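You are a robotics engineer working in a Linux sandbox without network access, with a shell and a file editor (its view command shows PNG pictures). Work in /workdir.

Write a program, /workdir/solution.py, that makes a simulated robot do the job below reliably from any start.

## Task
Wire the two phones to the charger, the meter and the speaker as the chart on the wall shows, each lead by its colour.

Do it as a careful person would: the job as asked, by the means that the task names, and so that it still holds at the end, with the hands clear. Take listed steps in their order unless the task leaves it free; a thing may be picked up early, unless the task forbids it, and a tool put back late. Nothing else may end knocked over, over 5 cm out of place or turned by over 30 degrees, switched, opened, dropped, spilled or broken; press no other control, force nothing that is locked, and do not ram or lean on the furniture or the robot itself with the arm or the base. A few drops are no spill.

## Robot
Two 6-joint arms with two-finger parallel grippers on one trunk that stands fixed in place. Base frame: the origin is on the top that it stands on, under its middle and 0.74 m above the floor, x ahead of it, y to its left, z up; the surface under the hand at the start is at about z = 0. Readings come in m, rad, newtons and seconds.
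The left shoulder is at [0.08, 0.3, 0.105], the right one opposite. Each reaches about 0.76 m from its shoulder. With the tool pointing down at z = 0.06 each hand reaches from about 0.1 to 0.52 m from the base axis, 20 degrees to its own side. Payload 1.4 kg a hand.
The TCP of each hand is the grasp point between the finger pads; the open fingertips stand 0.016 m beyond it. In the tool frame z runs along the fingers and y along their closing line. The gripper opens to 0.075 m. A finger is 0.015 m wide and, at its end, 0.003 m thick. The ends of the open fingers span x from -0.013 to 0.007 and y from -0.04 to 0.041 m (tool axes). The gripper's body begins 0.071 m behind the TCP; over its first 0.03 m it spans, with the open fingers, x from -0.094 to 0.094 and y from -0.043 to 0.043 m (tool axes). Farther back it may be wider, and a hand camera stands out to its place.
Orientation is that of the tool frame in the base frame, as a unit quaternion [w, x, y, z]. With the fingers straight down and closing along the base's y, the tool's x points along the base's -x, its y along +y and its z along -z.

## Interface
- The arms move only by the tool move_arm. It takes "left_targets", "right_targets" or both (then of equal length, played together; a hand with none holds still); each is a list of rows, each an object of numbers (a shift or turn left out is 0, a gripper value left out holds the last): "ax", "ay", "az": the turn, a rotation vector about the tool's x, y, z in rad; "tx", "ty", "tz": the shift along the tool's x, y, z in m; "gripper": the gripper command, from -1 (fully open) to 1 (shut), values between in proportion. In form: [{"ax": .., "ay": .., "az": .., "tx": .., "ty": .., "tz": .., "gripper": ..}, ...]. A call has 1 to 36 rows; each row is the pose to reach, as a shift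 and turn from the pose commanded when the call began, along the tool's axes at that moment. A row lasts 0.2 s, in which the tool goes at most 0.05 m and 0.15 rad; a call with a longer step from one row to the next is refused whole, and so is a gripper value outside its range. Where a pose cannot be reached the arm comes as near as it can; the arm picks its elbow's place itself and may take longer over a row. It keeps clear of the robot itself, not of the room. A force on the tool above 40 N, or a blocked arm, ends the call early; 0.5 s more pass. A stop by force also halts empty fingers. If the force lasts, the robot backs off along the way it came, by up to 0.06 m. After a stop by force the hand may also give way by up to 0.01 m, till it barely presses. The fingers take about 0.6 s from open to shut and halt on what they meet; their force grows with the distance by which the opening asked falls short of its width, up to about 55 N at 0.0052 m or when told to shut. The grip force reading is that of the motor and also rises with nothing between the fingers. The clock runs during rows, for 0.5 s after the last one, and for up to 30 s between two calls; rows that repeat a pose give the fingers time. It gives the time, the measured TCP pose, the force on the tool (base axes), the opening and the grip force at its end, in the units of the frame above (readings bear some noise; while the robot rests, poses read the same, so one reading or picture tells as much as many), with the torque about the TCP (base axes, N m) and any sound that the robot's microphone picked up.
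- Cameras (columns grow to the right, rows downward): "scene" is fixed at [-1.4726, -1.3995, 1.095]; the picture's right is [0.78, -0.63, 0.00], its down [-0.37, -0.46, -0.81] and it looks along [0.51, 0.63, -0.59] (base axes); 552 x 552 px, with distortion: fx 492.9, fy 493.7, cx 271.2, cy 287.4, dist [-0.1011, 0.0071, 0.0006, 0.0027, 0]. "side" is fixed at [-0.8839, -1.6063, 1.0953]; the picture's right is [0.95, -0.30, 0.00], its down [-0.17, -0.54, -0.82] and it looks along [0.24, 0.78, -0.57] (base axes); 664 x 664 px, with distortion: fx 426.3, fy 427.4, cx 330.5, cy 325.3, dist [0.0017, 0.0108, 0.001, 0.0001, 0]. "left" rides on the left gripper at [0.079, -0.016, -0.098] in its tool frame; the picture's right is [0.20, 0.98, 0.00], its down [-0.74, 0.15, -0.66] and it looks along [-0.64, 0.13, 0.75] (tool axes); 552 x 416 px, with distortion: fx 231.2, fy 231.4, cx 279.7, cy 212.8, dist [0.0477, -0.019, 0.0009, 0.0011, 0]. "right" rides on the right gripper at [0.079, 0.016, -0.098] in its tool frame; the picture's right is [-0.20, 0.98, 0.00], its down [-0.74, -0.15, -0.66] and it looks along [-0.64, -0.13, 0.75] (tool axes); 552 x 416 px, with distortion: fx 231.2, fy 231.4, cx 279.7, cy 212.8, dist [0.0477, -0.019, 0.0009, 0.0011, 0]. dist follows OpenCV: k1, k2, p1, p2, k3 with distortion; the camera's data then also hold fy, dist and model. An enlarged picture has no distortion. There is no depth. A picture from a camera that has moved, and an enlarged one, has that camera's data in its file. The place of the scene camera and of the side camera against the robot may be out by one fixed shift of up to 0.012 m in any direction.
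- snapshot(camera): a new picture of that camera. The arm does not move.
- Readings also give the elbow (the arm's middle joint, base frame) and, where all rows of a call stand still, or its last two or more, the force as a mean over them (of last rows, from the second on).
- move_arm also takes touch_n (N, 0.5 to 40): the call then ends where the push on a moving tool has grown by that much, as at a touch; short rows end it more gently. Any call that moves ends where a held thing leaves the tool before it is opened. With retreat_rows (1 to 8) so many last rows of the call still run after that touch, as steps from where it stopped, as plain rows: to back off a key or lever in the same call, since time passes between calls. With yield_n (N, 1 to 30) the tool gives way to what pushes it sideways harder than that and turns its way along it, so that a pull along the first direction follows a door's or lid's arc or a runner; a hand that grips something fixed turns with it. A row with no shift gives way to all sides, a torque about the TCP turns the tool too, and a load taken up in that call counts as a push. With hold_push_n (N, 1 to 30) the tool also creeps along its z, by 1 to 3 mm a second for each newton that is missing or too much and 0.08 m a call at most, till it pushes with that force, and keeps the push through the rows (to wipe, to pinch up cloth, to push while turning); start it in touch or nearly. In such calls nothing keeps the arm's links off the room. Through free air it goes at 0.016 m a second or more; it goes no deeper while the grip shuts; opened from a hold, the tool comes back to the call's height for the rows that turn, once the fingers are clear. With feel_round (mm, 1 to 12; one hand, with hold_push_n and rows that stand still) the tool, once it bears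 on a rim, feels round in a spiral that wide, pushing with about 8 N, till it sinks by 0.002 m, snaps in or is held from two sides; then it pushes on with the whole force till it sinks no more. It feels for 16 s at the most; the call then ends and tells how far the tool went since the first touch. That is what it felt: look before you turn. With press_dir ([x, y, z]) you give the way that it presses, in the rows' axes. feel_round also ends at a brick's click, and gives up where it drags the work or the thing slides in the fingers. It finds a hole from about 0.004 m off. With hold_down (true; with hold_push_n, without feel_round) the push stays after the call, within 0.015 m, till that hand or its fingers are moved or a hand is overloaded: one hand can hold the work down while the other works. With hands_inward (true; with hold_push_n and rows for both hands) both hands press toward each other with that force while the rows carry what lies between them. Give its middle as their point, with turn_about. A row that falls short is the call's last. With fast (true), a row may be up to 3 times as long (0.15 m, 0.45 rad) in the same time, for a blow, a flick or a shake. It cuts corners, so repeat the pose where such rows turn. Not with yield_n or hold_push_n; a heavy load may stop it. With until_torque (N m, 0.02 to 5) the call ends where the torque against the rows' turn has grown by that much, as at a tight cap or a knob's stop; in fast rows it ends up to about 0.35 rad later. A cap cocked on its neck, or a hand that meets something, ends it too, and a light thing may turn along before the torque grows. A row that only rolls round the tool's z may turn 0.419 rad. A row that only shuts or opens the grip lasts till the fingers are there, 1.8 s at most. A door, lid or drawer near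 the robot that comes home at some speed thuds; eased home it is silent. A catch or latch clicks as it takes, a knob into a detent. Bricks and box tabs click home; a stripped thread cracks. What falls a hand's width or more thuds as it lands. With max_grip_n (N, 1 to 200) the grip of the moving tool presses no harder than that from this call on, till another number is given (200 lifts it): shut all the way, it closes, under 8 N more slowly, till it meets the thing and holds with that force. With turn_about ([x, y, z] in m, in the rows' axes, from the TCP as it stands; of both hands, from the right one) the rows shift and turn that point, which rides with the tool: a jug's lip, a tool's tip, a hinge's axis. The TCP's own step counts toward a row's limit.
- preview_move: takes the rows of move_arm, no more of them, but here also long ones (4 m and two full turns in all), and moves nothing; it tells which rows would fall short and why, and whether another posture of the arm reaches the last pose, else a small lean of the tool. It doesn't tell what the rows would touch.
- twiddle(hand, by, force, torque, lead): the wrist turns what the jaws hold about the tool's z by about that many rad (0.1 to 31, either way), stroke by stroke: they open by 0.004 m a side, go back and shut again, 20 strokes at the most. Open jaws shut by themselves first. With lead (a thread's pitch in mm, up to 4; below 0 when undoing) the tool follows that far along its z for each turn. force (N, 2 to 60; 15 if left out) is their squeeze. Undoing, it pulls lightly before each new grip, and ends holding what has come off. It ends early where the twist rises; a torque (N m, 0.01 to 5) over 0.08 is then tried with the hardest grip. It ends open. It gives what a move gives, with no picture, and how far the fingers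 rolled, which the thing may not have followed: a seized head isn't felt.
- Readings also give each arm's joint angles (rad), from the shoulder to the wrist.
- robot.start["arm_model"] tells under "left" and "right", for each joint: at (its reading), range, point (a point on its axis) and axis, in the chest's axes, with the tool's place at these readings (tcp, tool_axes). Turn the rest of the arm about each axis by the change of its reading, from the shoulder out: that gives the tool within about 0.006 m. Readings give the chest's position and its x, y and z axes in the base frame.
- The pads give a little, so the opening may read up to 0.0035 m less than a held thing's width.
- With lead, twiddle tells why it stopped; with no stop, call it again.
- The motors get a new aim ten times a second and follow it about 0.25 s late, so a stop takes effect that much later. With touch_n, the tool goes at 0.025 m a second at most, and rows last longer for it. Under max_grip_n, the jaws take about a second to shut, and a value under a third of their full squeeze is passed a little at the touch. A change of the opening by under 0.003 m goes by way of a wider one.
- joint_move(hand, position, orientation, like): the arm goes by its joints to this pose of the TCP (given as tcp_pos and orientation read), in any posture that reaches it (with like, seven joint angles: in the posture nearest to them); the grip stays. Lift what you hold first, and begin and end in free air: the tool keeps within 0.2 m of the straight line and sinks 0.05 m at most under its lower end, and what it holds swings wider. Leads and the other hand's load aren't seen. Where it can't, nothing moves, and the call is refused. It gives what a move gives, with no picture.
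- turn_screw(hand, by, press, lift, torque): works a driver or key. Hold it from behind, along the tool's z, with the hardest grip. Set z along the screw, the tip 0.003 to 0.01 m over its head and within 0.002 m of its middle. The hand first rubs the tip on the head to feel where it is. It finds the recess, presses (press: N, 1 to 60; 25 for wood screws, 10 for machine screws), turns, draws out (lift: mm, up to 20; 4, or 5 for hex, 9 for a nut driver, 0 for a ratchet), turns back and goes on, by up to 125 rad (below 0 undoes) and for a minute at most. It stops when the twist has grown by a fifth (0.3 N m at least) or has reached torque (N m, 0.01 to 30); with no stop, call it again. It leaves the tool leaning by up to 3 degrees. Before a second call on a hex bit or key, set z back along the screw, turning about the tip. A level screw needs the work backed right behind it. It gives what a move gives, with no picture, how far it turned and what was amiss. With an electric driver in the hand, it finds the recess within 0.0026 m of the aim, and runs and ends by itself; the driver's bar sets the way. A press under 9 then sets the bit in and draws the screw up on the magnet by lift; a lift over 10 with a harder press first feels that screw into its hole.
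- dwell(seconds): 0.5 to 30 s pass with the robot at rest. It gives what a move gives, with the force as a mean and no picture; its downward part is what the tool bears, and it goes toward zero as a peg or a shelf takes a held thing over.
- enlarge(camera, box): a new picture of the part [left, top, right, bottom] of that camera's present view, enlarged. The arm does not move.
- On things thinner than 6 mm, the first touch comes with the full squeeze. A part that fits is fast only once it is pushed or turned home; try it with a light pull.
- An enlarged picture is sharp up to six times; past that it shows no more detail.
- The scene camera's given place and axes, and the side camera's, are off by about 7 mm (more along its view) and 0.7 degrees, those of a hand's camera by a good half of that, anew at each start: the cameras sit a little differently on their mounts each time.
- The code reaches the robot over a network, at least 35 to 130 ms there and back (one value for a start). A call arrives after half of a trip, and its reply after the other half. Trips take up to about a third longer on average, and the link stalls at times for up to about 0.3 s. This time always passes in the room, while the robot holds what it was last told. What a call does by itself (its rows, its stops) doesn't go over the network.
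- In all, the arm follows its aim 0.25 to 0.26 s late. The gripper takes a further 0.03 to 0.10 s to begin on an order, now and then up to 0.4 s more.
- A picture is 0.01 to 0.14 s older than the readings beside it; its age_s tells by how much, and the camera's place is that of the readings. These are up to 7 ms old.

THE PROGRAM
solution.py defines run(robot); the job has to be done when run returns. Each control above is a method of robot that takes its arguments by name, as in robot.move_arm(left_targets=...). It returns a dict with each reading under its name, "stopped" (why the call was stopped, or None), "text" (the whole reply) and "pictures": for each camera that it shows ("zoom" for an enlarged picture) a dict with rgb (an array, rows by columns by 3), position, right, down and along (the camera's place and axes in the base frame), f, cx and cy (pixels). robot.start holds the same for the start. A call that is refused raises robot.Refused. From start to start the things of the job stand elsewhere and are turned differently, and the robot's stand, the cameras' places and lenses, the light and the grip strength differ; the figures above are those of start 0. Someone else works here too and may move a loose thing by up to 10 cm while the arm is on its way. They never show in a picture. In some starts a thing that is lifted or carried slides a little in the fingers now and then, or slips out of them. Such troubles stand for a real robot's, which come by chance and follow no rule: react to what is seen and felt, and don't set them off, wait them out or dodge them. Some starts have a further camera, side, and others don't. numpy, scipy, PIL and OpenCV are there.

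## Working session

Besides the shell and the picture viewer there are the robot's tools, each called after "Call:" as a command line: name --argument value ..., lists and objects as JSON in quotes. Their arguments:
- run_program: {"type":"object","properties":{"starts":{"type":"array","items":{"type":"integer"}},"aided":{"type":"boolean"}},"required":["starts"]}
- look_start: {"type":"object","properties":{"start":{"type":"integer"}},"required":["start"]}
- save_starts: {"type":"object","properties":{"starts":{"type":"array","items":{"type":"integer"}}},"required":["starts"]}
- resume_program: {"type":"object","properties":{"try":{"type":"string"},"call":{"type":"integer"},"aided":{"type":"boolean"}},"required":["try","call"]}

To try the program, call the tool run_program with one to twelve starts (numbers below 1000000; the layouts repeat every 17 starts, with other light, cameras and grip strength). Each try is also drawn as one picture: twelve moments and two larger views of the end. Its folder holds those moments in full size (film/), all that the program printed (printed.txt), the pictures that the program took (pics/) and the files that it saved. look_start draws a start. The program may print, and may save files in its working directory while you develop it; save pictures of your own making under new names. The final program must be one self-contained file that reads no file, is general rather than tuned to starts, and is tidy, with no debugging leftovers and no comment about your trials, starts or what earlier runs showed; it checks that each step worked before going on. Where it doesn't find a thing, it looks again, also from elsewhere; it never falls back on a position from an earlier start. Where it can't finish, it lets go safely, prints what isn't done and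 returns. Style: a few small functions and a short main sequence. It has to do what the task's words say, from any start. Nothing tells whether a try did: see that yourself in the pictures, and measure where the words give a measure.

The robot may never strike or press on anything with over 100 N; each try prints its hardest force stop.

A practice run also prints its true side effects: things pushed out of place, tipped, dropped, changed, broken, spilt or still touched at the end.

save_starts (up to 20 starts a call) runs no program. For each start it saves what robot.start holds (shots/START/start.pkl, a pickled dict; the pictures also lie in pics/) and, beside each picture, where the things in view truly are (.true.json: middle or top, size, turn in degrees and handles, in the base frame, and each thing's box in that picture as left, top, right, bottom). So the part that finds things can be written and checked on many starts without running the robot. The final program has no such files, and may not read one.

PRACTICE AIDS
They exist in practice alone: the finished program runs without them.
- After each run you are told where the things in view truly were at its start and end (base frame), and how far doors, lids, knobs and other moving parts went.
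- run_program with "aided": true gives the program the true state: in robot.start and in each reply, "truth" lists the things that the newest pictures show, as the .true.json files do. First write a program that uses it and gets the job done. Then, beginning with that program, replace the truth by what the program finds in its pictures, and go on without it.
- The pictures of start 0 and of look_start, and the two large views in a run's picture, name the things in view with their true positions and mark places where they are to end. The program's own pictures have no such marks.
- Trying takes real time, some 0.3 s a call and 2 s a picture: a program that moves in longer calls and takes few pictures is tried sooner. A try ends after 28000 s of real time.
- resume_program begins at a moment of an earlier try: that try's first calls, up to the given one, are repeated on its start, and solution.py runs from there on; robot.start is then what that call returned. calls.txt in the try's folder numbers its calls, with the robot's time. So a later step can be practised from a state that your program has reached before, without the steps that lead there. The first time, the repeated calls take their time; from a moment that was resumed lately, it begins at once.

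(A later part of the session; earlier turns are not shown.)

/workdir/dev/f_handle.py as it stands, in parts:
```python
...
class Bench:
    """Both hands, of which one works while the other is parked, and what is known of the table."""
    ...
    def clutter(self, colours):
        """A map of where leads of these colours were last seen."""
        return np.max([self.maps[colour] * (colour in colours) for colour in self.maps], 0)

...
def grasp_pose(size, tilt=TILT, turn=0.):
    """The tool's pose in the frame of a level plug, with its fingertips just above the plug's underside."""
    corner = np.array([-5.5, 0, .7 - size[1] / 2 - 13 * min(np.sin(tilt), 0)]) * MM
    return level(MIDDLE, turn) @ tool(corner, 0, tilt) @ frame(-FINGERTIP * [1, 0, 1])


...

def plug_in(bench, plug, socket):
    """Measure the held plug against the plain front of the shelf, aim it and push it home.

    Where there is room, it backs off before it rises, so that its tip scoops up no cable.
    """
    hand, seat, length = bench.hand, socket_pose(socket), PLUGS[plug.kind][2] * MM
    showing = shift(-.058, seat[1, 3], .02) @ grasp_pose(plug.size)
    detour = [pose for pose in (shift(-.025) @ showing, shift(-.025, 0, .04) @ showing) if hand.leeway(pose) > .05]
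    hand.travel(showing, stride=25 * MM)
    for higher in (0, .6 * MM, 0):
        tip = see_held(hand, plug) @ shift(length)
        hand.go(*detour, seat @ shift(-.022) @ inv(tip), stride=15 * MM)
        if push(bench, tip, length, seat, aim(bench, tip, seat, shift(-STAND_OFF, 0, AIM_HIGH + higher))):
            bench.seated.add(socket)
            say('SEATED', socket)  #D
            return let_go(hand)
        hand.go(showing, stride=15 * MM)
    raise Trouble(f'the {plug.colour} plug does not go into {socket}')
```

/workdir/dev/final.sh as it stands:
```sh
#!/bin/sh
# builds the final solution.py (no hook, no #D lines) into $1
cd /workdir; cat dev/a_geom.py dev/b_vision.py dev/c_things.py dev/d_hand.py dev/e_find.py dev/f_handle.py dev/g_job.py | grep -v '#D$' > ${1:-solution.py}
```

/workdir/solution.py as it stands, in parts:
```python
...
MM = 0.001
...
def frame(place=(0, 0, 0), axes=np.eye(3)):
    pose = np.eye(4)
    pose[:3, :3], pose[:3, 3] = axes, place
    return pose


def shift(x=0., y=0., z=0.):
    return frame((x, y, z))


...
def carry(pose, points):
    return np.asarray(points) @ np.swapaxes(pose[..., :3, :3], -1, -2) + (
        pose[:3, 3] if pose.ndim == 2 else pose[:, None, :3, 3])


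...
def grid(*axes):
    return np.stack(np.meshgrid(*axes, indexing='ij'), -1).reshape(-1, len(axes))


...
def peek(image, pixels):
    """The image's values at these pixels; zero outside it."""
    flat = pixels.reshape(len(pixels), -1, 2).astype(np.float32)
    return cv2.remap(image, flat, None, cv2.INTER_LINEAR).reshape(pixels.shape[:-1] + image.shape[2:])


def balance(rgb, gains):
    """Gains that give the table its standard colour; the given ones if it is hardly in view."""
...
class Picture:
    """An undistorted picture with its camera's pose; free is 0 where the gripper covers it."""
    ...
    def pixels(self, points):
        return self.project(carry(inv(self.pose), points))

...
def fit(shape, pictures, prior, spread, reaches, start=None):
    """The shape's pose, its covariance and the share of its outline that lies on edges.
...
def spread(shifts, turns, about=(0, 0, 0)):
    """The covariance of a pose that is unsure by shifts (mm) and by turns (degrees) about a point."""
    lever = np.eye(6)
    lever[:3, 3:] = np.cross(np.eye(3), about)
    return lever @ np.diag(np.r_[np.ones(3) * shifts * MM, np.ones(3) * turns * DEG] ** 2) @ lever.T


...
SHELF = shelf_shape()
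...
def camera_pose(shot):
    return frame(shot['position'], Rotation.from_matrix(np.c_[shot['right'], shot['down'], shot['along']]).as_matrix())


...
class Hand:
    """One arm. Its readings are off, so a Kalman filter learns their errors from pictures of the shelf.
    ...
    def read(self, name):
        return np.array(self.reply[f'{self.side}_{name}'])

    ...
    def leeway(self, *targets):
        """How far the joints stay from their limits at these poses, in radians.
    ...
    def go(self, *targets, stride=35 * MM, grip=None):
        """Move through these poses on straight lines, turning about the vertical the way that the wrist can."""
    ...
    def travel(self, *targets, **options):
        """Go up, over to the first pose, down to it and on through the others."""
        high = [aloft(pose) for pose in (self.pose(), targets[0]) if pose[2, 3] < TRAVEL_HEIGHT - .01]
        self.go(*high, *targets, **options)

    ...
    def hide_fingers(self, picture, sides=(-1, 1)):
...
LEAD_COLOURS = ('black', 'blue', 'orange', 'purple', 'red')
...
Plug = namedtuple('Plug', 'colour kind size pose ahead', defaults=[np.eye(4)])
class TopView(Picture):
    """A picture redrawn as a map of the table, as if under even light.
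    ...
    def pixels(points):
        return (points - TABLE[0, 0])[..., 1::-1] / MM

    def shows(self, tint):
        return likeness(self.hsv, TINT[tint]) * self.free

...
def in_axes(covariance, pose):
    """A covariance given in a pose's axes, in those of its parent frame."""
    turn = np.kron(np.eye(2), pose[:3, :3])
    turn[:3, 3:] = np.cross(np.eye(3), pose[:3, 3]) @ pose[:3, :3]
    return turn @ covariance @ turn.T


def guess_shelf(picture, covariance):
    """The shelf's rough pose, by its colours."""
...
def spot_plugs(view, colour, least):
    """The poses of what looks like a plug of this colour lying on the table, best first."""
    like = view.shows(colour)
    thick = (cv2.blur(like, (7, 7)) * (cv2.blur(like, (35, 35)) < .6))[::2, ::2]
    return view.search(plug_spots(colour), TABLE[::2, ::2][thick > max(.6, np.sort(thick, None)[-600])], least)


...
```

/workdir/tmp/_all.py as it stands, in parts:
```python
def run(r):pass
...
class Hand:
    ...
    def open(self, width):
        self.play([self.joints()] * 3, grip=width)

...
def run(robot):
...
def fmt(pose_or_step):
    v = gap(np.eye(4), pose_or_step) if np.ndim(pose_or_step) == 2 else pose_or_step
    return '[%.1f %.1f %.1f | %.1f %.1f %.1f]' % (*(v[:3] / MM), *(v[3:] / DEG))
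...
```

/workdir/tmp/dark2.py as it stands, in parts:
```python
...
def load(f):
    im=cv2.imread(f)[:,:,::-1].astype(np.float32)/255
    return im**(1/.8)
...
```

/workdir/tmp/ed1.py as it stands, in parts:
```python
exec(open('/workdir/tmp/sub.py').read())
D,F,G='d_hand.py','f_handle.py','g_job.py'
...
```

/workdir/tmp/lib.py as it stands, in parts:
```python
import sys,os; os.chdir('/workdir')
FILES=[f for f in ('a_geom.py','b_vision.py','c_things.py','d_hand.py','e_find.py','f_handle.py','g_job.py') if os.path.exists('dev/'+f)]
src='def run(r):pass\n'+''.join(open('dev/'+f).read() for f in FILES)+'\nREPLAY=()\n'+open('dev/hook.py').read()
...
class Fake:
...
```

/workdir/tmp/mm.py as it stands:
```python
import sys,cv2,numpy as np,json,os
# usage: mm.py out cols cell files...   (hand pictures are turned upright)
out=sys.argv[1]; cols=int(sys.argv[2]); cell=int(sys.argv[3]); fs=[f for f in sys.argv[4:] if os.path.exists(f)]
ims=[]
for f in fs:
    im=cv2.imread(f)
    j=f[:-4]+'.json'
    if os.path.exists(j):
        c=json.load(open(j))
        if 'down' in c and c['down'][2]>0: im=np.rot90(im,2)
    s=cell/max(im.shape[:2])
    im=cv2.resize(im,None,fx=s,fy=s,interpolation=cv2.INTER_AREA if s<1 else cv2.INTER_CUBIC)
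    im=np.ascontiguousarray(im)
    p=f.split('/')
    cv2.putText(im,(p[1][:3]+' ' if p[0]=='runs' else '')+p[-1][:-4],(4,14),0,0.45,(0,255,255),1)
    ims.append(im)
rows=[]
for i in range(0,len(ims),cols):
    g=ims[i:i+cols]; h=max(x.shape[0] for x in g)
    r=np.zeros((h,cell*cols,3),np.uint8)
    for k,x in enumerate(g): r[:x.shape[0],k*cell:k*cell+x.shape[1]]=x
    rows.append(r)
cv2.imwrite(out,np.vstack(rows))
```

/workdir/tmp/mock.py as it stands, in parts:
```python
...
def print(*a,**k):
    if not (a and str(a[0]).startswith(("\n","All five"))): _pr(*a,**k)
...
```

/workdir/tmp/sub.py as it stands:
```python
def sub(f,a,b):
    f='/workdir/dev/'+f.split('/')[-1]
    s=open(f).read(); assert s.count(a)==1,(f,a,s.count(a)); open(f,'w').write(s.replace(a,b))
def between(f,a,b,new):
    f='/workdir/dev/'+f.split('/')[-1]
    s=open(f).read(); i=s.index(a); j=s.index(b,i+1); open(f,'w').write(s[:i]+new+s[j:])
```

Call:
run_program --starts '[360,377,394,357,358,361,363,365,366,367,368,369]'

```text
start 360: the program ran to its end; ended at 825 s after 577 calls; force stops 0; side effects: none; picture: runs/041_start360/film.png
truly, at the start (base frame, m): black lead middle [0.277, 0.187, 0.002]; black plug middle [0.368, 0.224, 0.005], turned -67.0 degrees; black plug middle [0.389, 0.174, 0.005], turned -67.0 degrees; orange lead middle [0.217, 0.134, 0.002]; orange plug middle [0.322, 0.138, 0.005], turned -103.0 degrees; orange plug middle [0.309, 0.085, 0.004], turned -103.0 degrees; red lead middle [0.293, 0.033, 0.002]; red plug middle [0.393, 0.067, 0.006], turned -86.0 degrees; red plug middle [0.397, 0.014, 0.006], turned -86.0 degrees; purple lead middle [0.289, -0.091, 0.002]; purple plug middle [0.392, -0.07, 0.005], turned -93.0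 degrees; purple plug middle [0.388, -0.124, 0.004], turned -93.0 degrees; blue lead middle [0.216, -0.229, 0.002]; blue plug middle [0.297, -0.163, 0.004], turned -66.0 degrees; blue plug middle [0.32, -0.212, 0.005], turned -66.0 degrees; test speaker middle [0.499, 0.225, 0.066], turned -90.0 degrees
truly, at the end (base frame, m): black lead middle [0.418, 0.228, 0.033]; black plug middle [0.453, 0.205, 0.046], turned -90.0 degrees; black plug middle [0.454, 0.147, 0.037], turned -90.0 degrees; orange lead middle [0.353, -0.062, 0.024]; orange plug middle [0.452, -0.032, 0.046], turned -90.0 degrees; orange plug middle [0.45, -0.096, 0.046], turned -90.0 degrees; red lead middle [0.36, 0.147, 0.023]; red plug middle [0.448, 0.245, 0.046], turned -90.0 degrees; red plug middle [0.452, 0.052, 0.046], turned -90.0 degrees; purple lead middle [0.352, -0.172, 0.022]; purple plug middle [0.452, -0.136, 0.046], turned -90.0 degrees; purple plug middle [0.45, -0.213, 0.038], turned -90.0 degrees; blue lead middle [0.353, 0.067, 0.022]; blue plug middle [0.45, 0.12, 0.037], turned -90.0 degrees; blue plug middle [0.452, 0.01, 0.046], turned -90.0 degrees; orange swivel cap middle [0.26, -0.426, 0.007], turned -90.0 degrees
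All five leads are plugged in.

start 377: the program ran to its end; ended at 818 s after 565 calls; force stops 0; side effects: none; picture: runs/041_start377/film.png
truly, at the start (base frame, m): black lead middle [0.277, 0.187, 0.002]; black plug middle [0.368, 0.224, 0.005], turned -67.0 degrees; black plug middle [0.389, 0.174, 0.005], turned -67.0 degrees; orange lead middle [0.217, 0.134, 0.002]; orange plug middle [0.322, 0.138, 0.005], turned -103.0 degrees; red lead middle [0.293, 0.033, 0.002]; red plug middle [0.393, 0.067, 0.006], turned -86.0 degrees; purple lead middle [0.289, -0.091, 0.002]; purple plug middle [0.392, -0.07, 0.005], turned -93.0 degrees; purple plug middle [0.388, -0.124, 0.004], turned -93.0 degrees; blue lead middle [0.216, -0.229, 0.002]; blue plug middle [0.32, -0.212, 0.005], turned -66.0 degrees; test speaker middle [0.499, 0.225, 0.066], turned -90.0 degrees; red swivel cap middle [0.308, -0.33, 0.007], turned -90.0 degrees; guide disc middle [0.46, -0.385, 0.009], turned -90.0 degrees; purple swivel cap middle [0.308, -0.378, 0.007], turned -90.0 degrees
truly, at the end (base frame, m): black lead middle [0.418, 0.228, 0.034]; black plug middle [0.454, 0.204, 0.046], turned -90.0 degrees; black plug middle [0.454, 0.147, 0.037], turned -90.0 degrees; orange lead middle [0.353, -0.062, 0.024]; orange plug middle [0.452, -0.032, 0.046], turned -90.0 degrees; orange plug middle [0.45, -0.096, 0.046], turned -90.0 degrees; red lead middle [0.36, 0.147, 0.021]; red plug middle [0.449, 0.244, 0.044], turned -90.0 degrees; purple lead middle [0.352, -0.172, 0.022]; purple plug middle [0.452, -0.136, 0.046], turned -90.0 degrees; purple plug middle [0.45, -0.213, 0.038], turned -90.0 degrees; blue lead middle [0.353, 0.067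, 0.022]; blue plug middle [0.452, 0.01, 0.046], turned -90.0 degrees; orange swivel cap middle [0.26, -0.426, 0.007], turned -90.0 degrees; green swivel cap middle [0.308, -0.426, 0.007], turned -90.0 degrees; blue swivel cap middle [0.26, -0.378, 0.007], turned -90.0 degrees
All five leads are plugged in.

start 394: the program ran to its end; ended at 835 s after 569 calls; force stops 0; side effects: none; picture: runs/041_start394/film.png
truly, at the start (base frame, m): black lead middle [0.277, 0.187, 0.002]; black plug middle [0.368, 0.224, 0.005], turned -67.0 degrees; black plug middle [0.389, 0.174, 0.005], turned -67.0 degrees; orange lead middle [0.217, 0.134, 0.002]; orange plug middle [0.322, 0.138, 0.005], turned -103.0 degrees; orange plug middle [0.309, 0.085, 0.004], turned -103.0 degrees; red lead middle [0.293, 0.033, 0.002]; red plug middle [0.393, 0.067, 0.006], turned -86.0 degrees; red plug middle [0.397, 0.014, 0.006], turned -86.0 degrees; purple lead middle [0.289, -0.091, 0.002]; purple plug middle [0.392, -0.07, 0.005], turned -93.0 degrees; purple plug middle [0.388, -0.124, 0.004], turned -93.0 degrees; blue lead middle [0.216, -0.229, 0.002]; blue plug middle [0.297, -0.163, 0.004], turned -66.0 degrees; blue plug middle [0.32, -0.212, 0.005], turned -66.0 degrees; test speaker middle [0.499, 0.225, 0.066], turned -90.0 degrees
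truly, at the end (base frame, m): black lead middle [0.357, 0.2, 0.02]; black plug middle [0.454, 0.205, 0.046], turned -90.0 degrees; black plug middle [0.454, 0.147, 0.037], turned -90.0 degrees; orange lead middle [0.353, -0.063, 0.024]; orange plug middle [0.452, -0.032, 0.046], turned -90.0 degrees; orange plug middle [0.45, -0.096, 0.046], turned -90.0 degrees; red lead middle [0.362, 0.148, 0.025]; red plug middle [0.452, 0.245, 0.046], turned -89.0 degrees; red plug middle [0.452, 0.052, 0.046], turned -90.0 degrees; purple lead middle [0.352, -0.172, 0.022]; purple plug middle [0.451, -0.136, 0.046], turned -90.0 degrees; purple plug middle [0.45, -0.213, 0.037], turned -90.0 degrees; blue lead middle [0.353, 0.066, 0.022]; blue plug middle [0.45, 0.12, 0.037], turned -90.0 degrees; blue plug middle [0.452, 0.01, 0.046], turned -90.0 degrees; orange swivel cap middle [0.26, -0.426, 0.007], turned -90.0 degrees
All five leads are plugged in.

start 357: the program ran to its end; ended at 1000 s after 612 calls; force stops 0; side effects: none; picture: runs/041_start357/film.png
truly, at the start (base frame, m): black lead middle [0.278, 0.228, 0.002]; black plug middle [0.386, 0.232, 0.005], turned -102.0 degrees; black plug middle [0.374, 0.179, 0.005], turned -102.0 degrees; orange lead middle [0.263, 0.038, 0.002]; orange plug middle [0.35, 0.099, 0.005], turned -70.0 degrees; orange plug middle [0.367, 0.047, 0.004], turned -70.0 degrees; red lead middle [0.308, -0.079, 0.003]; red plug middle [0.396, -0.019, 0.006], turned -72.0 degrees; red plug middle [0.413, -0.07, 0.006], turned -72.0 degrees; purple lead middle [0.187, -0.07, 0.002]; purple plug middle [0.288, -0.037, 0.005], turned -86.0 degrees; purple plug middle [0.29, -0.091, 0.004], turned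 -86.0 degrees; blue lead middle [0.271, -0.258, 0.002]; blue plug middle [0.375, -0.25, 0.004], turned -101.0 degrees; blue plug middle [0.367, -0.303, 0.005], turned -101.0 degrees; pink phone middle [0.531, -0.263, 0.038], turned -90.0 degrees
truly, at the end (base frame, m): black lead middle [0.352, 0.126, 0.021]; black plug middle [0.454, 0.155, 0.046], turned -90.0 degrees; black plug middle [0.454, 0.097, 0.038], turned -90.0 degrees; orange lead middle [0.352, -0.113, 0.024]; orange plug middle [0.452, -0.082, 0.046], turned -90.0 degrees; orange plug middle [0.45, -0.146, 0.046], turned -90.0 degrees; red lead middle [0.361, 0.098, 0.026]; red plug middle [0.452, 0.195, 0.046], turned -90.0 degrees; red plug middle [0.452, 0.002, 0.046], turned -91.0 degrees; purple lead middle [0.352, -0.223, 0.021]; purple plug middle [0.451, -0.186, 0.046], turned -91.0 degrees; purple plug middle [0.45, -0.263, 0.037], turned -90.0 degrees; blue lead middle [0.353, 0.018, 0.022]; blue plug middle [0.45, 0.07, 0.037], turned -90.0 degrees; blue plug middle [0.452, -0.04, 0.046], turned -90.0 degrees; purple swivel cap middle [0.308, -0.428, 0.007], turned -90.0 degrees
All five leads are plugged in.

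start 358: the program ran to its end; ended at 791 s after 558 calls; force stops 0; side effects: none; picture: runs/041_start358/film.png
truly, at the start (base frame, m): black lead middle [0.18, 0.291, 0.002]; black plug middle [0.288, 0.297, 0.005], turned -101.0 degrees; orange lead middle [0.27, 0.152, 0.004]; orange plug middle [0.357, 0.213, 0.005], turned -70.0 degrees; orange plug middle [0.374, 0.162, 0.004], turned -70.0 degrees; red lead middle [0.252, 0.093, 0.002]; red plug middle [0.358, 0.1, 0.006], turned -101.0 degrees; red plug middle [0.348, 0.047, 0.006], turned -101.0 degrees; purple lead middle [0.254, -0.025, 0.002]; purple plug middle [0.359, -0.037, 0.005], turned -111.0 degrees; purple plug middle [0.339, -0.087, 0.004], turned -111.0 degrees; blue lead middle [0.254, -0.23, 0.002]; blue plug middle [0.342, -0.172, 0.004], turned -72.0 degrees; blue plug middle [0.36, -0.223, 0.005], turned -72.0 degrees; test speaker middle [0.499, 0.275, 0.066], turned -90.0 degrees; guide disc middle [0.46, -0.335, 0.009], turned -90.0 degrees
truly, at the end (base frame, m): black lead middle [0.352, 0.223, 0.021]; black plug middle [0.454, 0.255, 0.046], turned -90.0 degrees; orange lead middle [0.353, -0.013, 0.024]; orange plug middle [0.452, 0.018, 0.046], turned -90.0 degrees; orange plug middle [0.45, -0.046, 0.046], turned -90.0 degrees; red lead middle [0.361, 0.2, 0.027]; red plug middle [0.452, 0.295, 0.046], turned -90.0 degrees; red plug middle [0.452, 0.102, 0.046], turned -90.0 degrees; purple lead middle [0.352, -0.123, 0.022]; purple plug middle [0.452, -0.086, 0.046], turned -90.0 degrees; purple plug middle [0.45, -0.163, 0.038], turned -90.0 degrees; blue lead middle [0.353, 0.117, 0.022]; blue plug middle [0.45, 0.17, 0.037], turned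 -90.0 degrees; blue plug middle [0.452, 0.06, 0.046], turned -90.0 degrees; orange swivel cap middle [0.26, -0.376, 0.007], turned -90.0 degrees; green swivel cap middle [0.308, -0.376, 0.007], turned -90.0 degrees
All five leads are plugged in.

start 361: the program ran to its end; ended at 866 s after 585 calls; force stops 0; side effects: none; picture: runs/041_start361/film.png
truly, at the start (base frame, m): black lead middle [0.182, 0.202, 0.002]; black plug middle [0.282, 0.245, 0.005], turned -81.0 degrees; black plug middle [0.29, 0.192, 0.005], turned -81.0 degrees; orange lead middle [0.283, 0.109, 0.002]; orange plug middle [0.374, 0.164, 0.005], turned -74.0 degrees; orange plug middle [0.387, 0.111, 0.004], turned -74.0 degrees; red lead middle [0.237, 0.015, 0.002]; red plug middle [0.34, 0.041, 0.006], turned -90.0 degrees; red plug middle [0.34, -0.013, 0.006], turned -90.0 degrees; purple lead middle [0.276, -0.109, 0.003]; purple plug middle [0.375, -0.069, 0.005], turned -84.0 degrees; purple plug middle [0.38, -0.123, 0.004], turned -84.0 degrees; blue lead middle [0.197, -0.127, 0.002]; blue plug middle [0.3, -0.107, 0.004], turned -94.0 degrees; blue plug middle [0.297, -0.161, 0.005], turned -94.0 degrees; test speaker middle [0.499, 0.225, 0.066], turned -90.0 degrees
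truly, at the end (base frame, m): black lead middle [0.352, 0.175, 0.021]; black plug middle [0.454, 0.205, 0.046], turned -90.0 degrees; black plug middle [0.454, 0.147, 0.038], turned -90.0 degrees; orange lead middle [0.353, -0.064, 0.024]; orange plug middle [0.452, -0.032, 0.046], turned -90.0 degrees; orange plug middle [0.45, -0.096, 0.046], turned -90.0 degrees; red lead middle [0.361, 0.149, 0.027]; red plug middle [0.452, 0.245, 0.046], turned -90.0 degrees; red plug middle [0.452, 0.052, 0.046], turned -90.0 degrees; purple lead middle [0.352, -0.173, 0.022]; purple plug middle [0.452, -0.136, 0.046], turned -90.0 degrees; purple plug middle [0.45, -0.213, 0.038], turned -90.0 degrees; blue lead middle [0.353, 0.068, 0.022]; blue plug middle [0.45, 0.119, 0.037], turned -90.0 degrees; blue plug middle [0.452, 0.01, 0.046], turned -90.0 degrees; orange swivel cap middle [0.26, -0.426, 0.007], turned -90.0 degrees
All five leads are plugged in.

start 363: the program ran to its end; ended at 800 s after 554 calls; force stops 0; side effects: none; picture: runs/041_start363/film.png
truly, at the start (base frame, m): black lead middle [0.234, 0.336, 0.002]; black plug middle [0.34, 0.361, 0.005], turned -91.0 degrees; black plug middle [0.339, 0.307, 0.005], turned -91.0 degrees; orange lead middle [0.197, 0.113, 0.002]; orange plug middle [0.274, 0.186, 0.005], turned -61.0 degrees; orange plug middle [0.298, 0.138, 0.004], turned -61.0 degrees; red lead middle [0.199, 0.014, 0.002]; red plug middle [0.275, 0.088, 0.006], turned -61.0 degrees; red plug middle [0.302, 0.041, 0.006], turned -61.0 degrees; purple lead middle [0.228, -0.091, 0.002]; purple plug middle [0.32, -0.04, 0.005], turned -75.0 degrees; purple plug middle [0.332, -0.092, 0.004], turned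 -75.0 degrees; blue lead middle [0.244, -0.206, 0.002]; blue plug middle [0.322, -0.136, 0.004], turned -63.0 degrees; blue plug middle [0.347, -0.184, 0.005], turned -63.0 degrees; test speaker middle [0.449, 0.275, 0.066], turned -90.0 degrees
truly, at the end (base frame, m): black lead middle [0.302, 0.223, 0.021]; black plug middle [0.404, 0.255, 0.046], turned -90.0 degrees; black plug middle [0.404, 0.197, 0.038], turned -90.0 degrees; orange lead middle [0.303, -0.014, 0.024]; orange plug middle [0.402, 0.018, 0.046], turned -90.0 degrees; orange plug middle [0.4, -0.046, 0.046], turned -90.0 degrees; red lead middle [0.311, 0.2, 0.026]; red plug middle [0.402, 0.295, 0.046], turned -90.0 degrees; red plug middle [0.402, 0.102, 0.046], turned -90.0 degrees; purple lead middle [0.302, -0.122, 0.022]; purple plug middle [0.402, -0.086, 0.046], turned -90.0 degrees; purple plug middle [0.4, -0.163, 0.038], turned -90.0 degrees; blue lead middle [0.303, 0.117, 0.022]; blue plug middle [0.402, 0.06, 0.046], turned -90.0 degrees; green swivel cap middle [0.258, -0.376, 0.007], turned -90.0 degrees; lock knob middle [0.315, -0.38, 0.009], turned -90.0 degrees
All five leads are plugged in.

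start 365: the program ran to its end; ended at 2618 s after 1715 calls; force stops 0; side effects: none; picture: runs/041_start365/film.png
truly, at the start (base frame, m): black lead middle [0.283, 0.241, 0.002]; black plug middle [0.388, 0.266, 0.005], turned -91.0 degrees; black plug middle [0.387, 0.212, 0.005], turned -91.0 degrees; orange lead middle [0.271, 0.151, 0.002]; orange plug middle [0.376, 0.166, 0.005], turned -97.0 degrees; orange plug middle [0.369, 0.112, 0.004], turned -97.0 degrees; red lead middle [0.291, -0.025, 0.003]; purple lead middle [0.286, -0.079, 0.003]; purple plug middle [0.389, -0.099, 0.005], turned -108.0 degrees; purple plug middle [0.369, -0.138, 0.004], turned -112.0 degrees; blue lead middle [0.325, -0.278, 0.002]; blue plug middle [0.421, -0.237, 0.004], turned -82.0 degrees; blue plug middle [0.43, -0.291, 0.005], turned -82.0 degrees; test speaker middle [0.499, 0.225, 0.066], turned -90.0 degrees; guide disc middle [0.46, -0.385, 0.009], turned -90.0 degrees; lock knob middle [0.365, -0.43, 0.009], turned -90.0 degrees
truly, at the end (base frame, m): black lead middle [0.352, 0.16, 0.024]; black plug middle [0.454, 0.205, 0.046], turned -90.0 degrees; black plug middle [0.444, 0.146, 0.048], turned -90.0 degrees; orange lead middle [0.353, -0.097, 0.021]; orange plug middle [0.369, -0.171, 0.011], turned -118.0 degrees; orange plug middle [0.45, -0.096, 0.046], turned -90.0 degrees; red lead middle [0.393, 0.135, 0.033]; red plug middle [0.452, 0.245, 0.046], turned -23.0 degrees; purple lead middle [0.353, -0.176, 0.02]; purple plug middle [0.452, -0.136, 0.046], turned -90.0 degrees; purple plug middle [0.45, -0.213, 0.038], turned -90.0 degrees; blue lead middle [0.296, -0.081, 0.022]; blue plug middle [0.336, -0.11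, 0.004], turned 71.0 degrees; blue plug middle [0.396, -0.021, 0.005], turned -80.0 degrees; orange swivel cap middle [0.26, -0.426, 0.007], turned -90.0 degrees; blue swivel cap middle [0.26, -0.378, 0.007], turned -90.0 degrees
Laying a plug down again: one blue plug has shifted in the fingers
Laying a plug down again: one blue plug has shifted in the fingers
Trying again: the fingers do not close on one blue plug alone
Trying again: one blue plug is no longer where it was
Laying a plug down again: one blue plug has shifted in the fingers
Trying again: one orange plug is no longer where it was
Trying again: the fingers do not close on one orange plug alone
Trying again: one orange plug is no longer where it was
Trying again: the orange cable does not lie free
Trying again: one orange plug is no longer where it was
Not plugged in: white phone USB, charger 1, charger 2

start 366: the program ran to its end; ended at 824 s after 560 calls; force stops 0; side effects: none; picture: runs/041_start366/film.png
truly, at the start (base frame, m): black lead middle [0.253, 0.245, 0.002]; black plug middle [0.32, 0.33, 0.005], turned -53.0 degrees; black plug middle [0.353, 0.286, 0.005], turned -53.0 degrees; orange lead middle [0.309, 0.143, 0.002]; orange plug middle [0.399, 0.197, 0.005], turned -72.0 degrees; orange plug middle [0.415, 0.146, 0.004], turned -73.0 degrees; red lead middle [0.296, 0.061, 0.002]; red plug middle [0.395, 0.101, 0.006], turned -83.0 degrees; red plug middle [0.402, 0.047, 0.006], turned -83.0 degrees; purple lead middle [0.264, -0.02, 0.002]; purple plug middle [0.37, -0.023, 0.005], turned -107.0 degrees; blue lead middle [0.235, -0.184, 0.002]; blue plug middle [0.338, -0.168, 0.004], turned -96.0 degrees; blue plug middle [0.333, -0.222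, 0.005], turned -96.0 degrees; test speaker middle [0.499, 0.275, 0.066], turned -90.0 degrees; guide disc middle [0.46, -0.335, 0.009], turned -90.0 degrees
truly, at the end (base frame, m): black lead middle [0.352, 0.222, 0.021]; black plug middle [0.454, 0.255, 0.046], turned -90.0 degrees; black plug middle [0.454, 0.197, 0.038], turned -90.0 degrees; orange lead middle [0.353, -0.013, 0.024]; orange plug middle [0.452, 0.018, 0.046], turned -90.0 degrees; orange plug middle [0.45, -0.046, 0.046], turned -90.0 degrees; red lead middle [0.361, 0.201, 0.027]; red plug middle [0.452, 0.295, 0.046], turned -90.0 degrees; red plug middle [0.452, 0.102, 0.046], turned -90.0 degrees; purple lead middle [0.352, -0.122, 0.022]; purple plug middle [0.452, -0.086, 0.046], turned -90.0 degrees; purple plug middle [0.45, -0.163, 0.038], turned -90.0 degrees; blue lead middle [0.353, 0.116, 0.022]; blue plug middle [0.45, 0.17, 0.037], turned -90.0 degrees; blue plug middle [0.452, 0.06, 0.046], turned -90.0 degrees; orange swivel cap middle [0.26, -0.376, 0.007], turned -90.0 degrees
All five leads are plugged in.

start 367: the program ran to its end; ended at 832 s after 579 calls; force stops 0; side effects: none; picture: runs/041_start367/film.png
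truly, at the start (base frame, m): black lead middle [0.259, 0.362, 0.002]; black plug middle [0.361, 0.4, 0.005], turned -84.0 degrees; black plug middle [0.367, 0.347, 0.005], turned -84.0 degrees; orange lead middle [0.255, 0.258, 0.002]; orange plug middle [0.36, 0.266, 0.005], turned -101.0 degrees; orange plug middle [0.349, 0.213, 0.004], turned -101.0 degrees; red lead middle [0.199, 0.143, 0.002]; red plug middle [0.295, 0.097, 0.006], turned -101.0 degrees; purple lead middle [0.265, -0.02, 0.002]; purple plug middle [0.357, 0.032, 0.005], turned -75.0 degrees; blue lead middle [0.188, -0.046, 0.003]; blue plug middle [0.288, -0.079, 0.005], turned -124.0 degrees; test speaker middle [0.449, 0.325, 0.066], turned -90.0 degrees; guide disc middle [0.41, -0.285, 0.009], turned -90.0 degrees; white phone middle [0.481, 0.228, 0.038], turned -90.0 degrees; lock knob middle [0.315, -0.33, 0.009], turned -90.0 degrees
truly, at the end (base frame, m): black lead middle [0.303, 0.28, 0.02]; black plug middle [0.404, 0.305, 0.046], turned -90.0 degrees; black plug middle [0.404, 0.247, 0.038], turned -90.0 degrees; orange lead middle [0.303, 0.037, 0.024]; orange plug middle [0.402, 0.068, 0.046], turned -90.0 degrees; orange plug middle [0.4, 0.005, 0.046], turned -90.0 degrees; red lead middle [0.311, 0.249, 0.027]; red plug middle [0.402, 0.345, 0.046], turned -90.0 degrees; red plug middle [0.402, 0.152, 0.046], turned -90.0 degrees; purple lead middle [0.302, -0.073, 0.022]; purple plug middle [0.402, -0.036, 0.046], turned -90.0 degrees; purple plug middle [0.4, -0.113, 0.037], turned -90.0 degrees; blue lead middle [0.303, 0.166, 0.022]; blue plug middle [0.4, 0.22, 0.038], turned -90.0 degrees; lock knob middle [0.315, -0.33, 0.009], turned -90.0 degrees; orange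 bit middle [0.264, -0.585, 0.031], turned -90.0 degrees
All five leads are plugged in.

start 368: the program ran to its end; ended at 786 s after 556 calls; force stops 0; side effects: none; picture: runs/041_start368/film.png
truly, at the start (base frame, m): black lead middle [0.209, 0.402, 0.002]; black plug middle [0.317, 0.411, 0.005], turned -99.0 degrees; black plug middle [0.308, 0.358, 0.005], turned -99.0 degrees; orange lead middle [0.217, 0.273, 0.002]; orange plug middle [0.322, 0.29, 0.005], turned -95.0 degrees; orange plug middle [0.315, 0.237, 0.004], turned -95.0 degrees; red lead middle [0.188, 0.113, 0.003]; purple lead middle [0.206, 0.041, 0.003]; purple plug middle [0.306, 0.063, 0.005], turned -92.0 degrees; blue lead middle [0.204, -0.116, 0.002]; test speaker middle [0.449, 0.375, 0.066], turned -90.0 degrees; white phone middle [0.481, 0.278, 0.038], turned -90.0 degrees; guide disc middle [0.41, -0.235, 0.009], turned -90.0 degrees; lock knob middle [0.315, -0.28, 0.009], turned -90.0 degrees; bench charger middle [0.459, 0.16, 0.052], turned -90.0 degrees; screwdriver set leaflet middle [0.581, -0.4, 0.133], turned -90.0 degrees
truly, at the end (base frame, m): black lead middle [0.302, 0.326, 0.02]; black plug middle [0.404, 0.355, 0.046], turned -90.0 degrees; black plug middle [0.404, 0.297, 0.037], turned -90.0 degrees; orange lead middle [0.303, 0.087, 0.024]; orange plug middle [0.402, 0.118, 0.046], turned -90.0 degrees; orange plug middle [0.4, 0.054, 0.046], turned -90.0 degrees; purple lead middle [0.302, -0.023, 0.022]; purple plug middle [0.402, 0.013, 0.046], turned -90.0 degrees; blue lead middle [0.303, 0.216, 0.023]; orange bit middle [0.264, -0.535, 0.031], turned -90.0 degrees; red bit middle [0.308, -0.535, 0.031],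 turned -90.0 degrees; green bit middle [0.22, -0.535, 0.031], turned -90.0 degrees; blue bit middle [0.352, -0.535, 0.031], turned -90.0 degrees; lock knob middle [0.315, -0.28, 0.009], turned -90.0 degrees; test speaker middle [0.449, 0.375, 0.066], turned -90.0 degrees; purple bit middle [0.396, -0.535, 0.031], turned -90.0 degrees
All five leads are plugged in.

start 369: the program ran to its end; ended at 1051 s after 677 calls; force stops 0; side effects: none; picture: runs/041_start369/film.png
truly, at the start (base frame, m): black lead middle [0.227, 0.231, 0.002]; black plug middle [0.316, 0.272, 0.005], turned -66.0 degrees; black plug middle [0.341, 0.226, 0.005], turned -62.0 degrees; orange lead middle [0.186, 0.21, 0.006]; orange plug middle [0.256, 0.138, 0.011], turned 37.0 degrees; red lead middle [0.24, 0.166, 0.004]; red plug middle [0.339, 0.163, 0.006], turned -108.0 degrees; red plug middle [0.338, 0.117, 0.006], turned -109.0 degrees; purple lead middle [0.157, 0.004, 0.003]; purple plug middle [0.254, 0.057, 0.005], turned -74.0 degrees; blue lead middle [0.106, -0.069, 0.003]; blue plug middle [0.205, -0.069, 0.004], turned -104.0 degrees; blue plug middle [0.203, -0.118, 0.005], turned -104.0 degrees; test speaker middle [0.449, 0.275, 0.066], turned -90.0 degrees; guide disc middle [0.41, -0.335, 0.009], turned -90.0 degrees; lock knob middle [0.315, -0.38, 0.009], turned -90.0 degrees
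truly, at the end (base frame, m): black lead middle [0.308, 0.255, 0.021]; black plug middle [0.404, 0.255, 0.046], turned -90.0 degrees; black plug middle [0.404, 0.197, 0.038], turned -90.0 degrees; orange lead middle [0.307, -0.029, 0.023]; red lead middle [0.312, 0.199, 0.025]; red plug middle [0.402, 0.295, 0.046], turned -90.0 degrees; red plug middle [0.402, 0.102, 0.046], turned -90.0 degrees; purple lead middle [0.302, -0.122, 0.022]; purple plug middle [0.401, -0.086, 0.046], turned -90.0 degrees; purple plug middle [0.4, -0.163, 0.038], turned -90.0 degrees; blue lead middle [0.303, 0.117, 0.021]; blue plug middle [0.4, 0.17, 0.037], turned -90.0 degrees; blue plug middle [0.402, 0.06, 0.046], turned -90.0 degrees; green swivel cap middle [0.258, -0.376, 0.007], turned -90.0 degrees; lock knob middle [0.315, -0.38, 0.009], turned -90.0 degrees; purple swivel cap middle [0.258, -0.328, 0.007], turned -90.0 degrees
Laying a plug down again: one black plug has shifted in the fingers
Laying a plug down again: one black plug has shifted in the fingers
All five leads are plugged in.
```

```bash
cd /workdir; cat > tmp/red.py <<'E'
import json,glob,sys,subprocess
out=[]
for r in sys.argv[1:]:
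    fs=sorted(glob.glob('runs/%s/pics/*_zoom.json'%r),key=lambda f:int(f.split('/')[-1].split('_')[0]))
    js=[json.load(open(f)) for f in fs]
    k=[i for i,j in enumerate(js) if j['f']>1300 and j['position'][2]<.08 and j['position'][1]>.235]
    print(r,[fs[i][-13:-10] for i in k])
    i=k[0]; out+=[f[:-4]+'png' for f in (fs[i-3],fs[i-1],fs[i],fs[i+1])]
    print([js[m]['position'] for m in (i-1,i,i+1)])
subprocess.run(['python3','tmp/mm.py','tmp/m.jpg','4','345',*out])
E
sed -i 's/>.235/>.195/' tmp/red.py; python3 tmp/red.py 041_start360 041_start377 041_start394; sed -n 240,252p runs/041_start360/calls.txt
```

```text
041_start360 ['282']
[[0.3119, 0.1294, 0.1606], [0.2631, 0.2116, 0.0624], [0.2905, 0.209, 0.0949]]
041_start377 ['275']
[[0.3054, 0.1323, 0.1585], [0.2617, 0.2112, 0.0624], [0.2885, 0.2106, 0.0919]]
041_start394 ['270']
[[0.3197, 0.1295, 0.1621], [0.2641, 0.2092, 0.0654], [0.2882, 0.2092, 0.0881]]
240 364.1 s move_arm
241 365.7 s move_arm
242 366.6 s move_arm
243 370.7 s move_arm
244 370.7 s enlarge
245 373.4 s move_arm
246 373.4 s enlarge
247 375.7 s move_arm
248 375.7 s enlarge
249 378.0 s move_arm
250 378.1 s enlarge
251 379.7 s move_arm
252 379.8 s enlarge
```

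View /workdir/tmp/m.jpg

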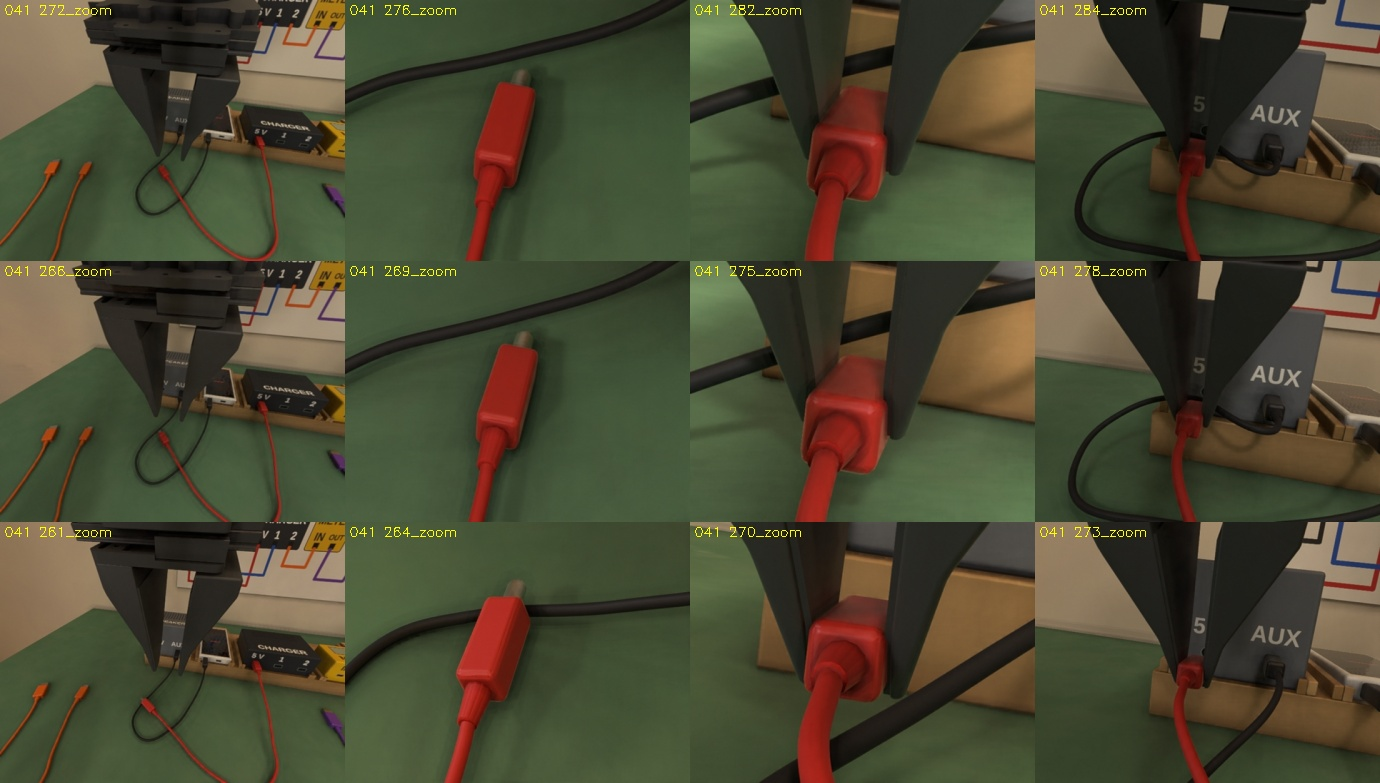

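```bash
cd /workdir; cp dev_old15/f_handle.py dev/f_handle.py; python3 - <<'E'
exec(open('/workdir/tmp/sub.py').read())
sub('f_handle.py','''def plug_in(bench, plug, socket):
''','''def draw_back(bench, plug):
    """Draw a plug that has just been gripped away from any lead by its tip, which it would else scoop up."""
    ahead = TopView.pixels(carry(plug.pose, grid(np.arange(0, 40), np.arange(-15, 16), [0]) * MM))
    back = shift(*-.03 * plug.pose[:2, 0], 8 * MM) @ bench.hand.pose()
    if peek(bench.clutter({*LEAD_COLOURS} - {plug.colour}), ahead).sum() > 15 and bench.hand.leeway(back) > .05:
        bench.hand.go(back, stride=10 * MM)


def plug_in(bench, plug, socket):
''')
sub('f_handle.py','''    hand.travel(showing, stride=25 * MM)
''','''    draw_back(bench, plug)
    hand.travel(showing, stride=25 * MM)
''')
E
sh dev/final.sh; cp solution.py tmp/clean_042.py; diff solution.py tmp/clean_040.py
timeout 40 python3 - <<'E'
exec(open('/workdir/tmp/lib.py').read())
import json,types
start=pickle.load(open('runs/037_start241/log.pkl','rb'))[0]
h=Hand(Fake(start),'left'); h.errors[18:]=[.455,.052,.003]; h.reply=dict(start); h.reply['left_width']=.02
f='runs/041_start360/pics/272_zoom.png'; s=json.load(open(f[:-3]+'json')); s['rgb']=cv2.imread(f)[:,:,::-1].copy()
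p=h.hide_fingers(Picture(s,frame(-h.errors[18:])@camera_pose(s),balance(s['rgb'],None))); cov=in_axes(spread(8,3),p.pose@inv(h.eye))
sh,_,share=fit(SHELF,[p],np.eye(4),4*cov,(8,5,3,2,1),guess_shelf(p,cov)); p.pose=inv(sh)@p.pose; v=TopView(p)
pose=spot_plugs(v,'red',.55)[0]; plug=Plug('red','barrel',(11,11),pose); print(share,fmt(pose))
r=Fake(start); r.Refused=Exception; b=Bench(r); b.hand=h; b.maps={c:v.shows(c) for c in LEAD_COLOURS}
print(peek(b.clutter({'black'}),TopView.pixels(carry(pose,grid(np.arange(0,40),np.arange(-15,16),[0])*MM))).sum())
g=pose@grasp_pose((11,11)); h.pose=lambda:g; h.go=lambda t,**k:print('go',(t[:3,3]-g[:3,3])*1000,h.leeway(t))
draw_back(b,plug)
E
```

```text
1165,1172d1164
< def draw_back(bench, plug):
<     """Draw a plug that has just been gripped away from any lead by its tip, which it would else scoop up."""
<     ahead = TopView.pixels(carry(plug.pose, grid(np.arange(0, 40), np.arange(-15, 16), [0]) * MM))
<     back = shift(*-.03 * plug.pose[:2, 0], 8 * MM) @ bench.hand.pose()
<     if peek(bench.clutter({*LEAD_COLOURS} - {plug.colour}), ahead).sum() > 15 and bench.hand.leeway(back) > .05:
<         bench.hand.go(back, stride=10 * MM)
< 
< 
1177d1168
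<     draw_back(bench, plug)
0.5244755244755245 [-78.0 176.4 4.0 | 0.0 0.0 40.0]
139.37534
go [-22.98 -19.28   8.  ] 0.8017420054999844
```

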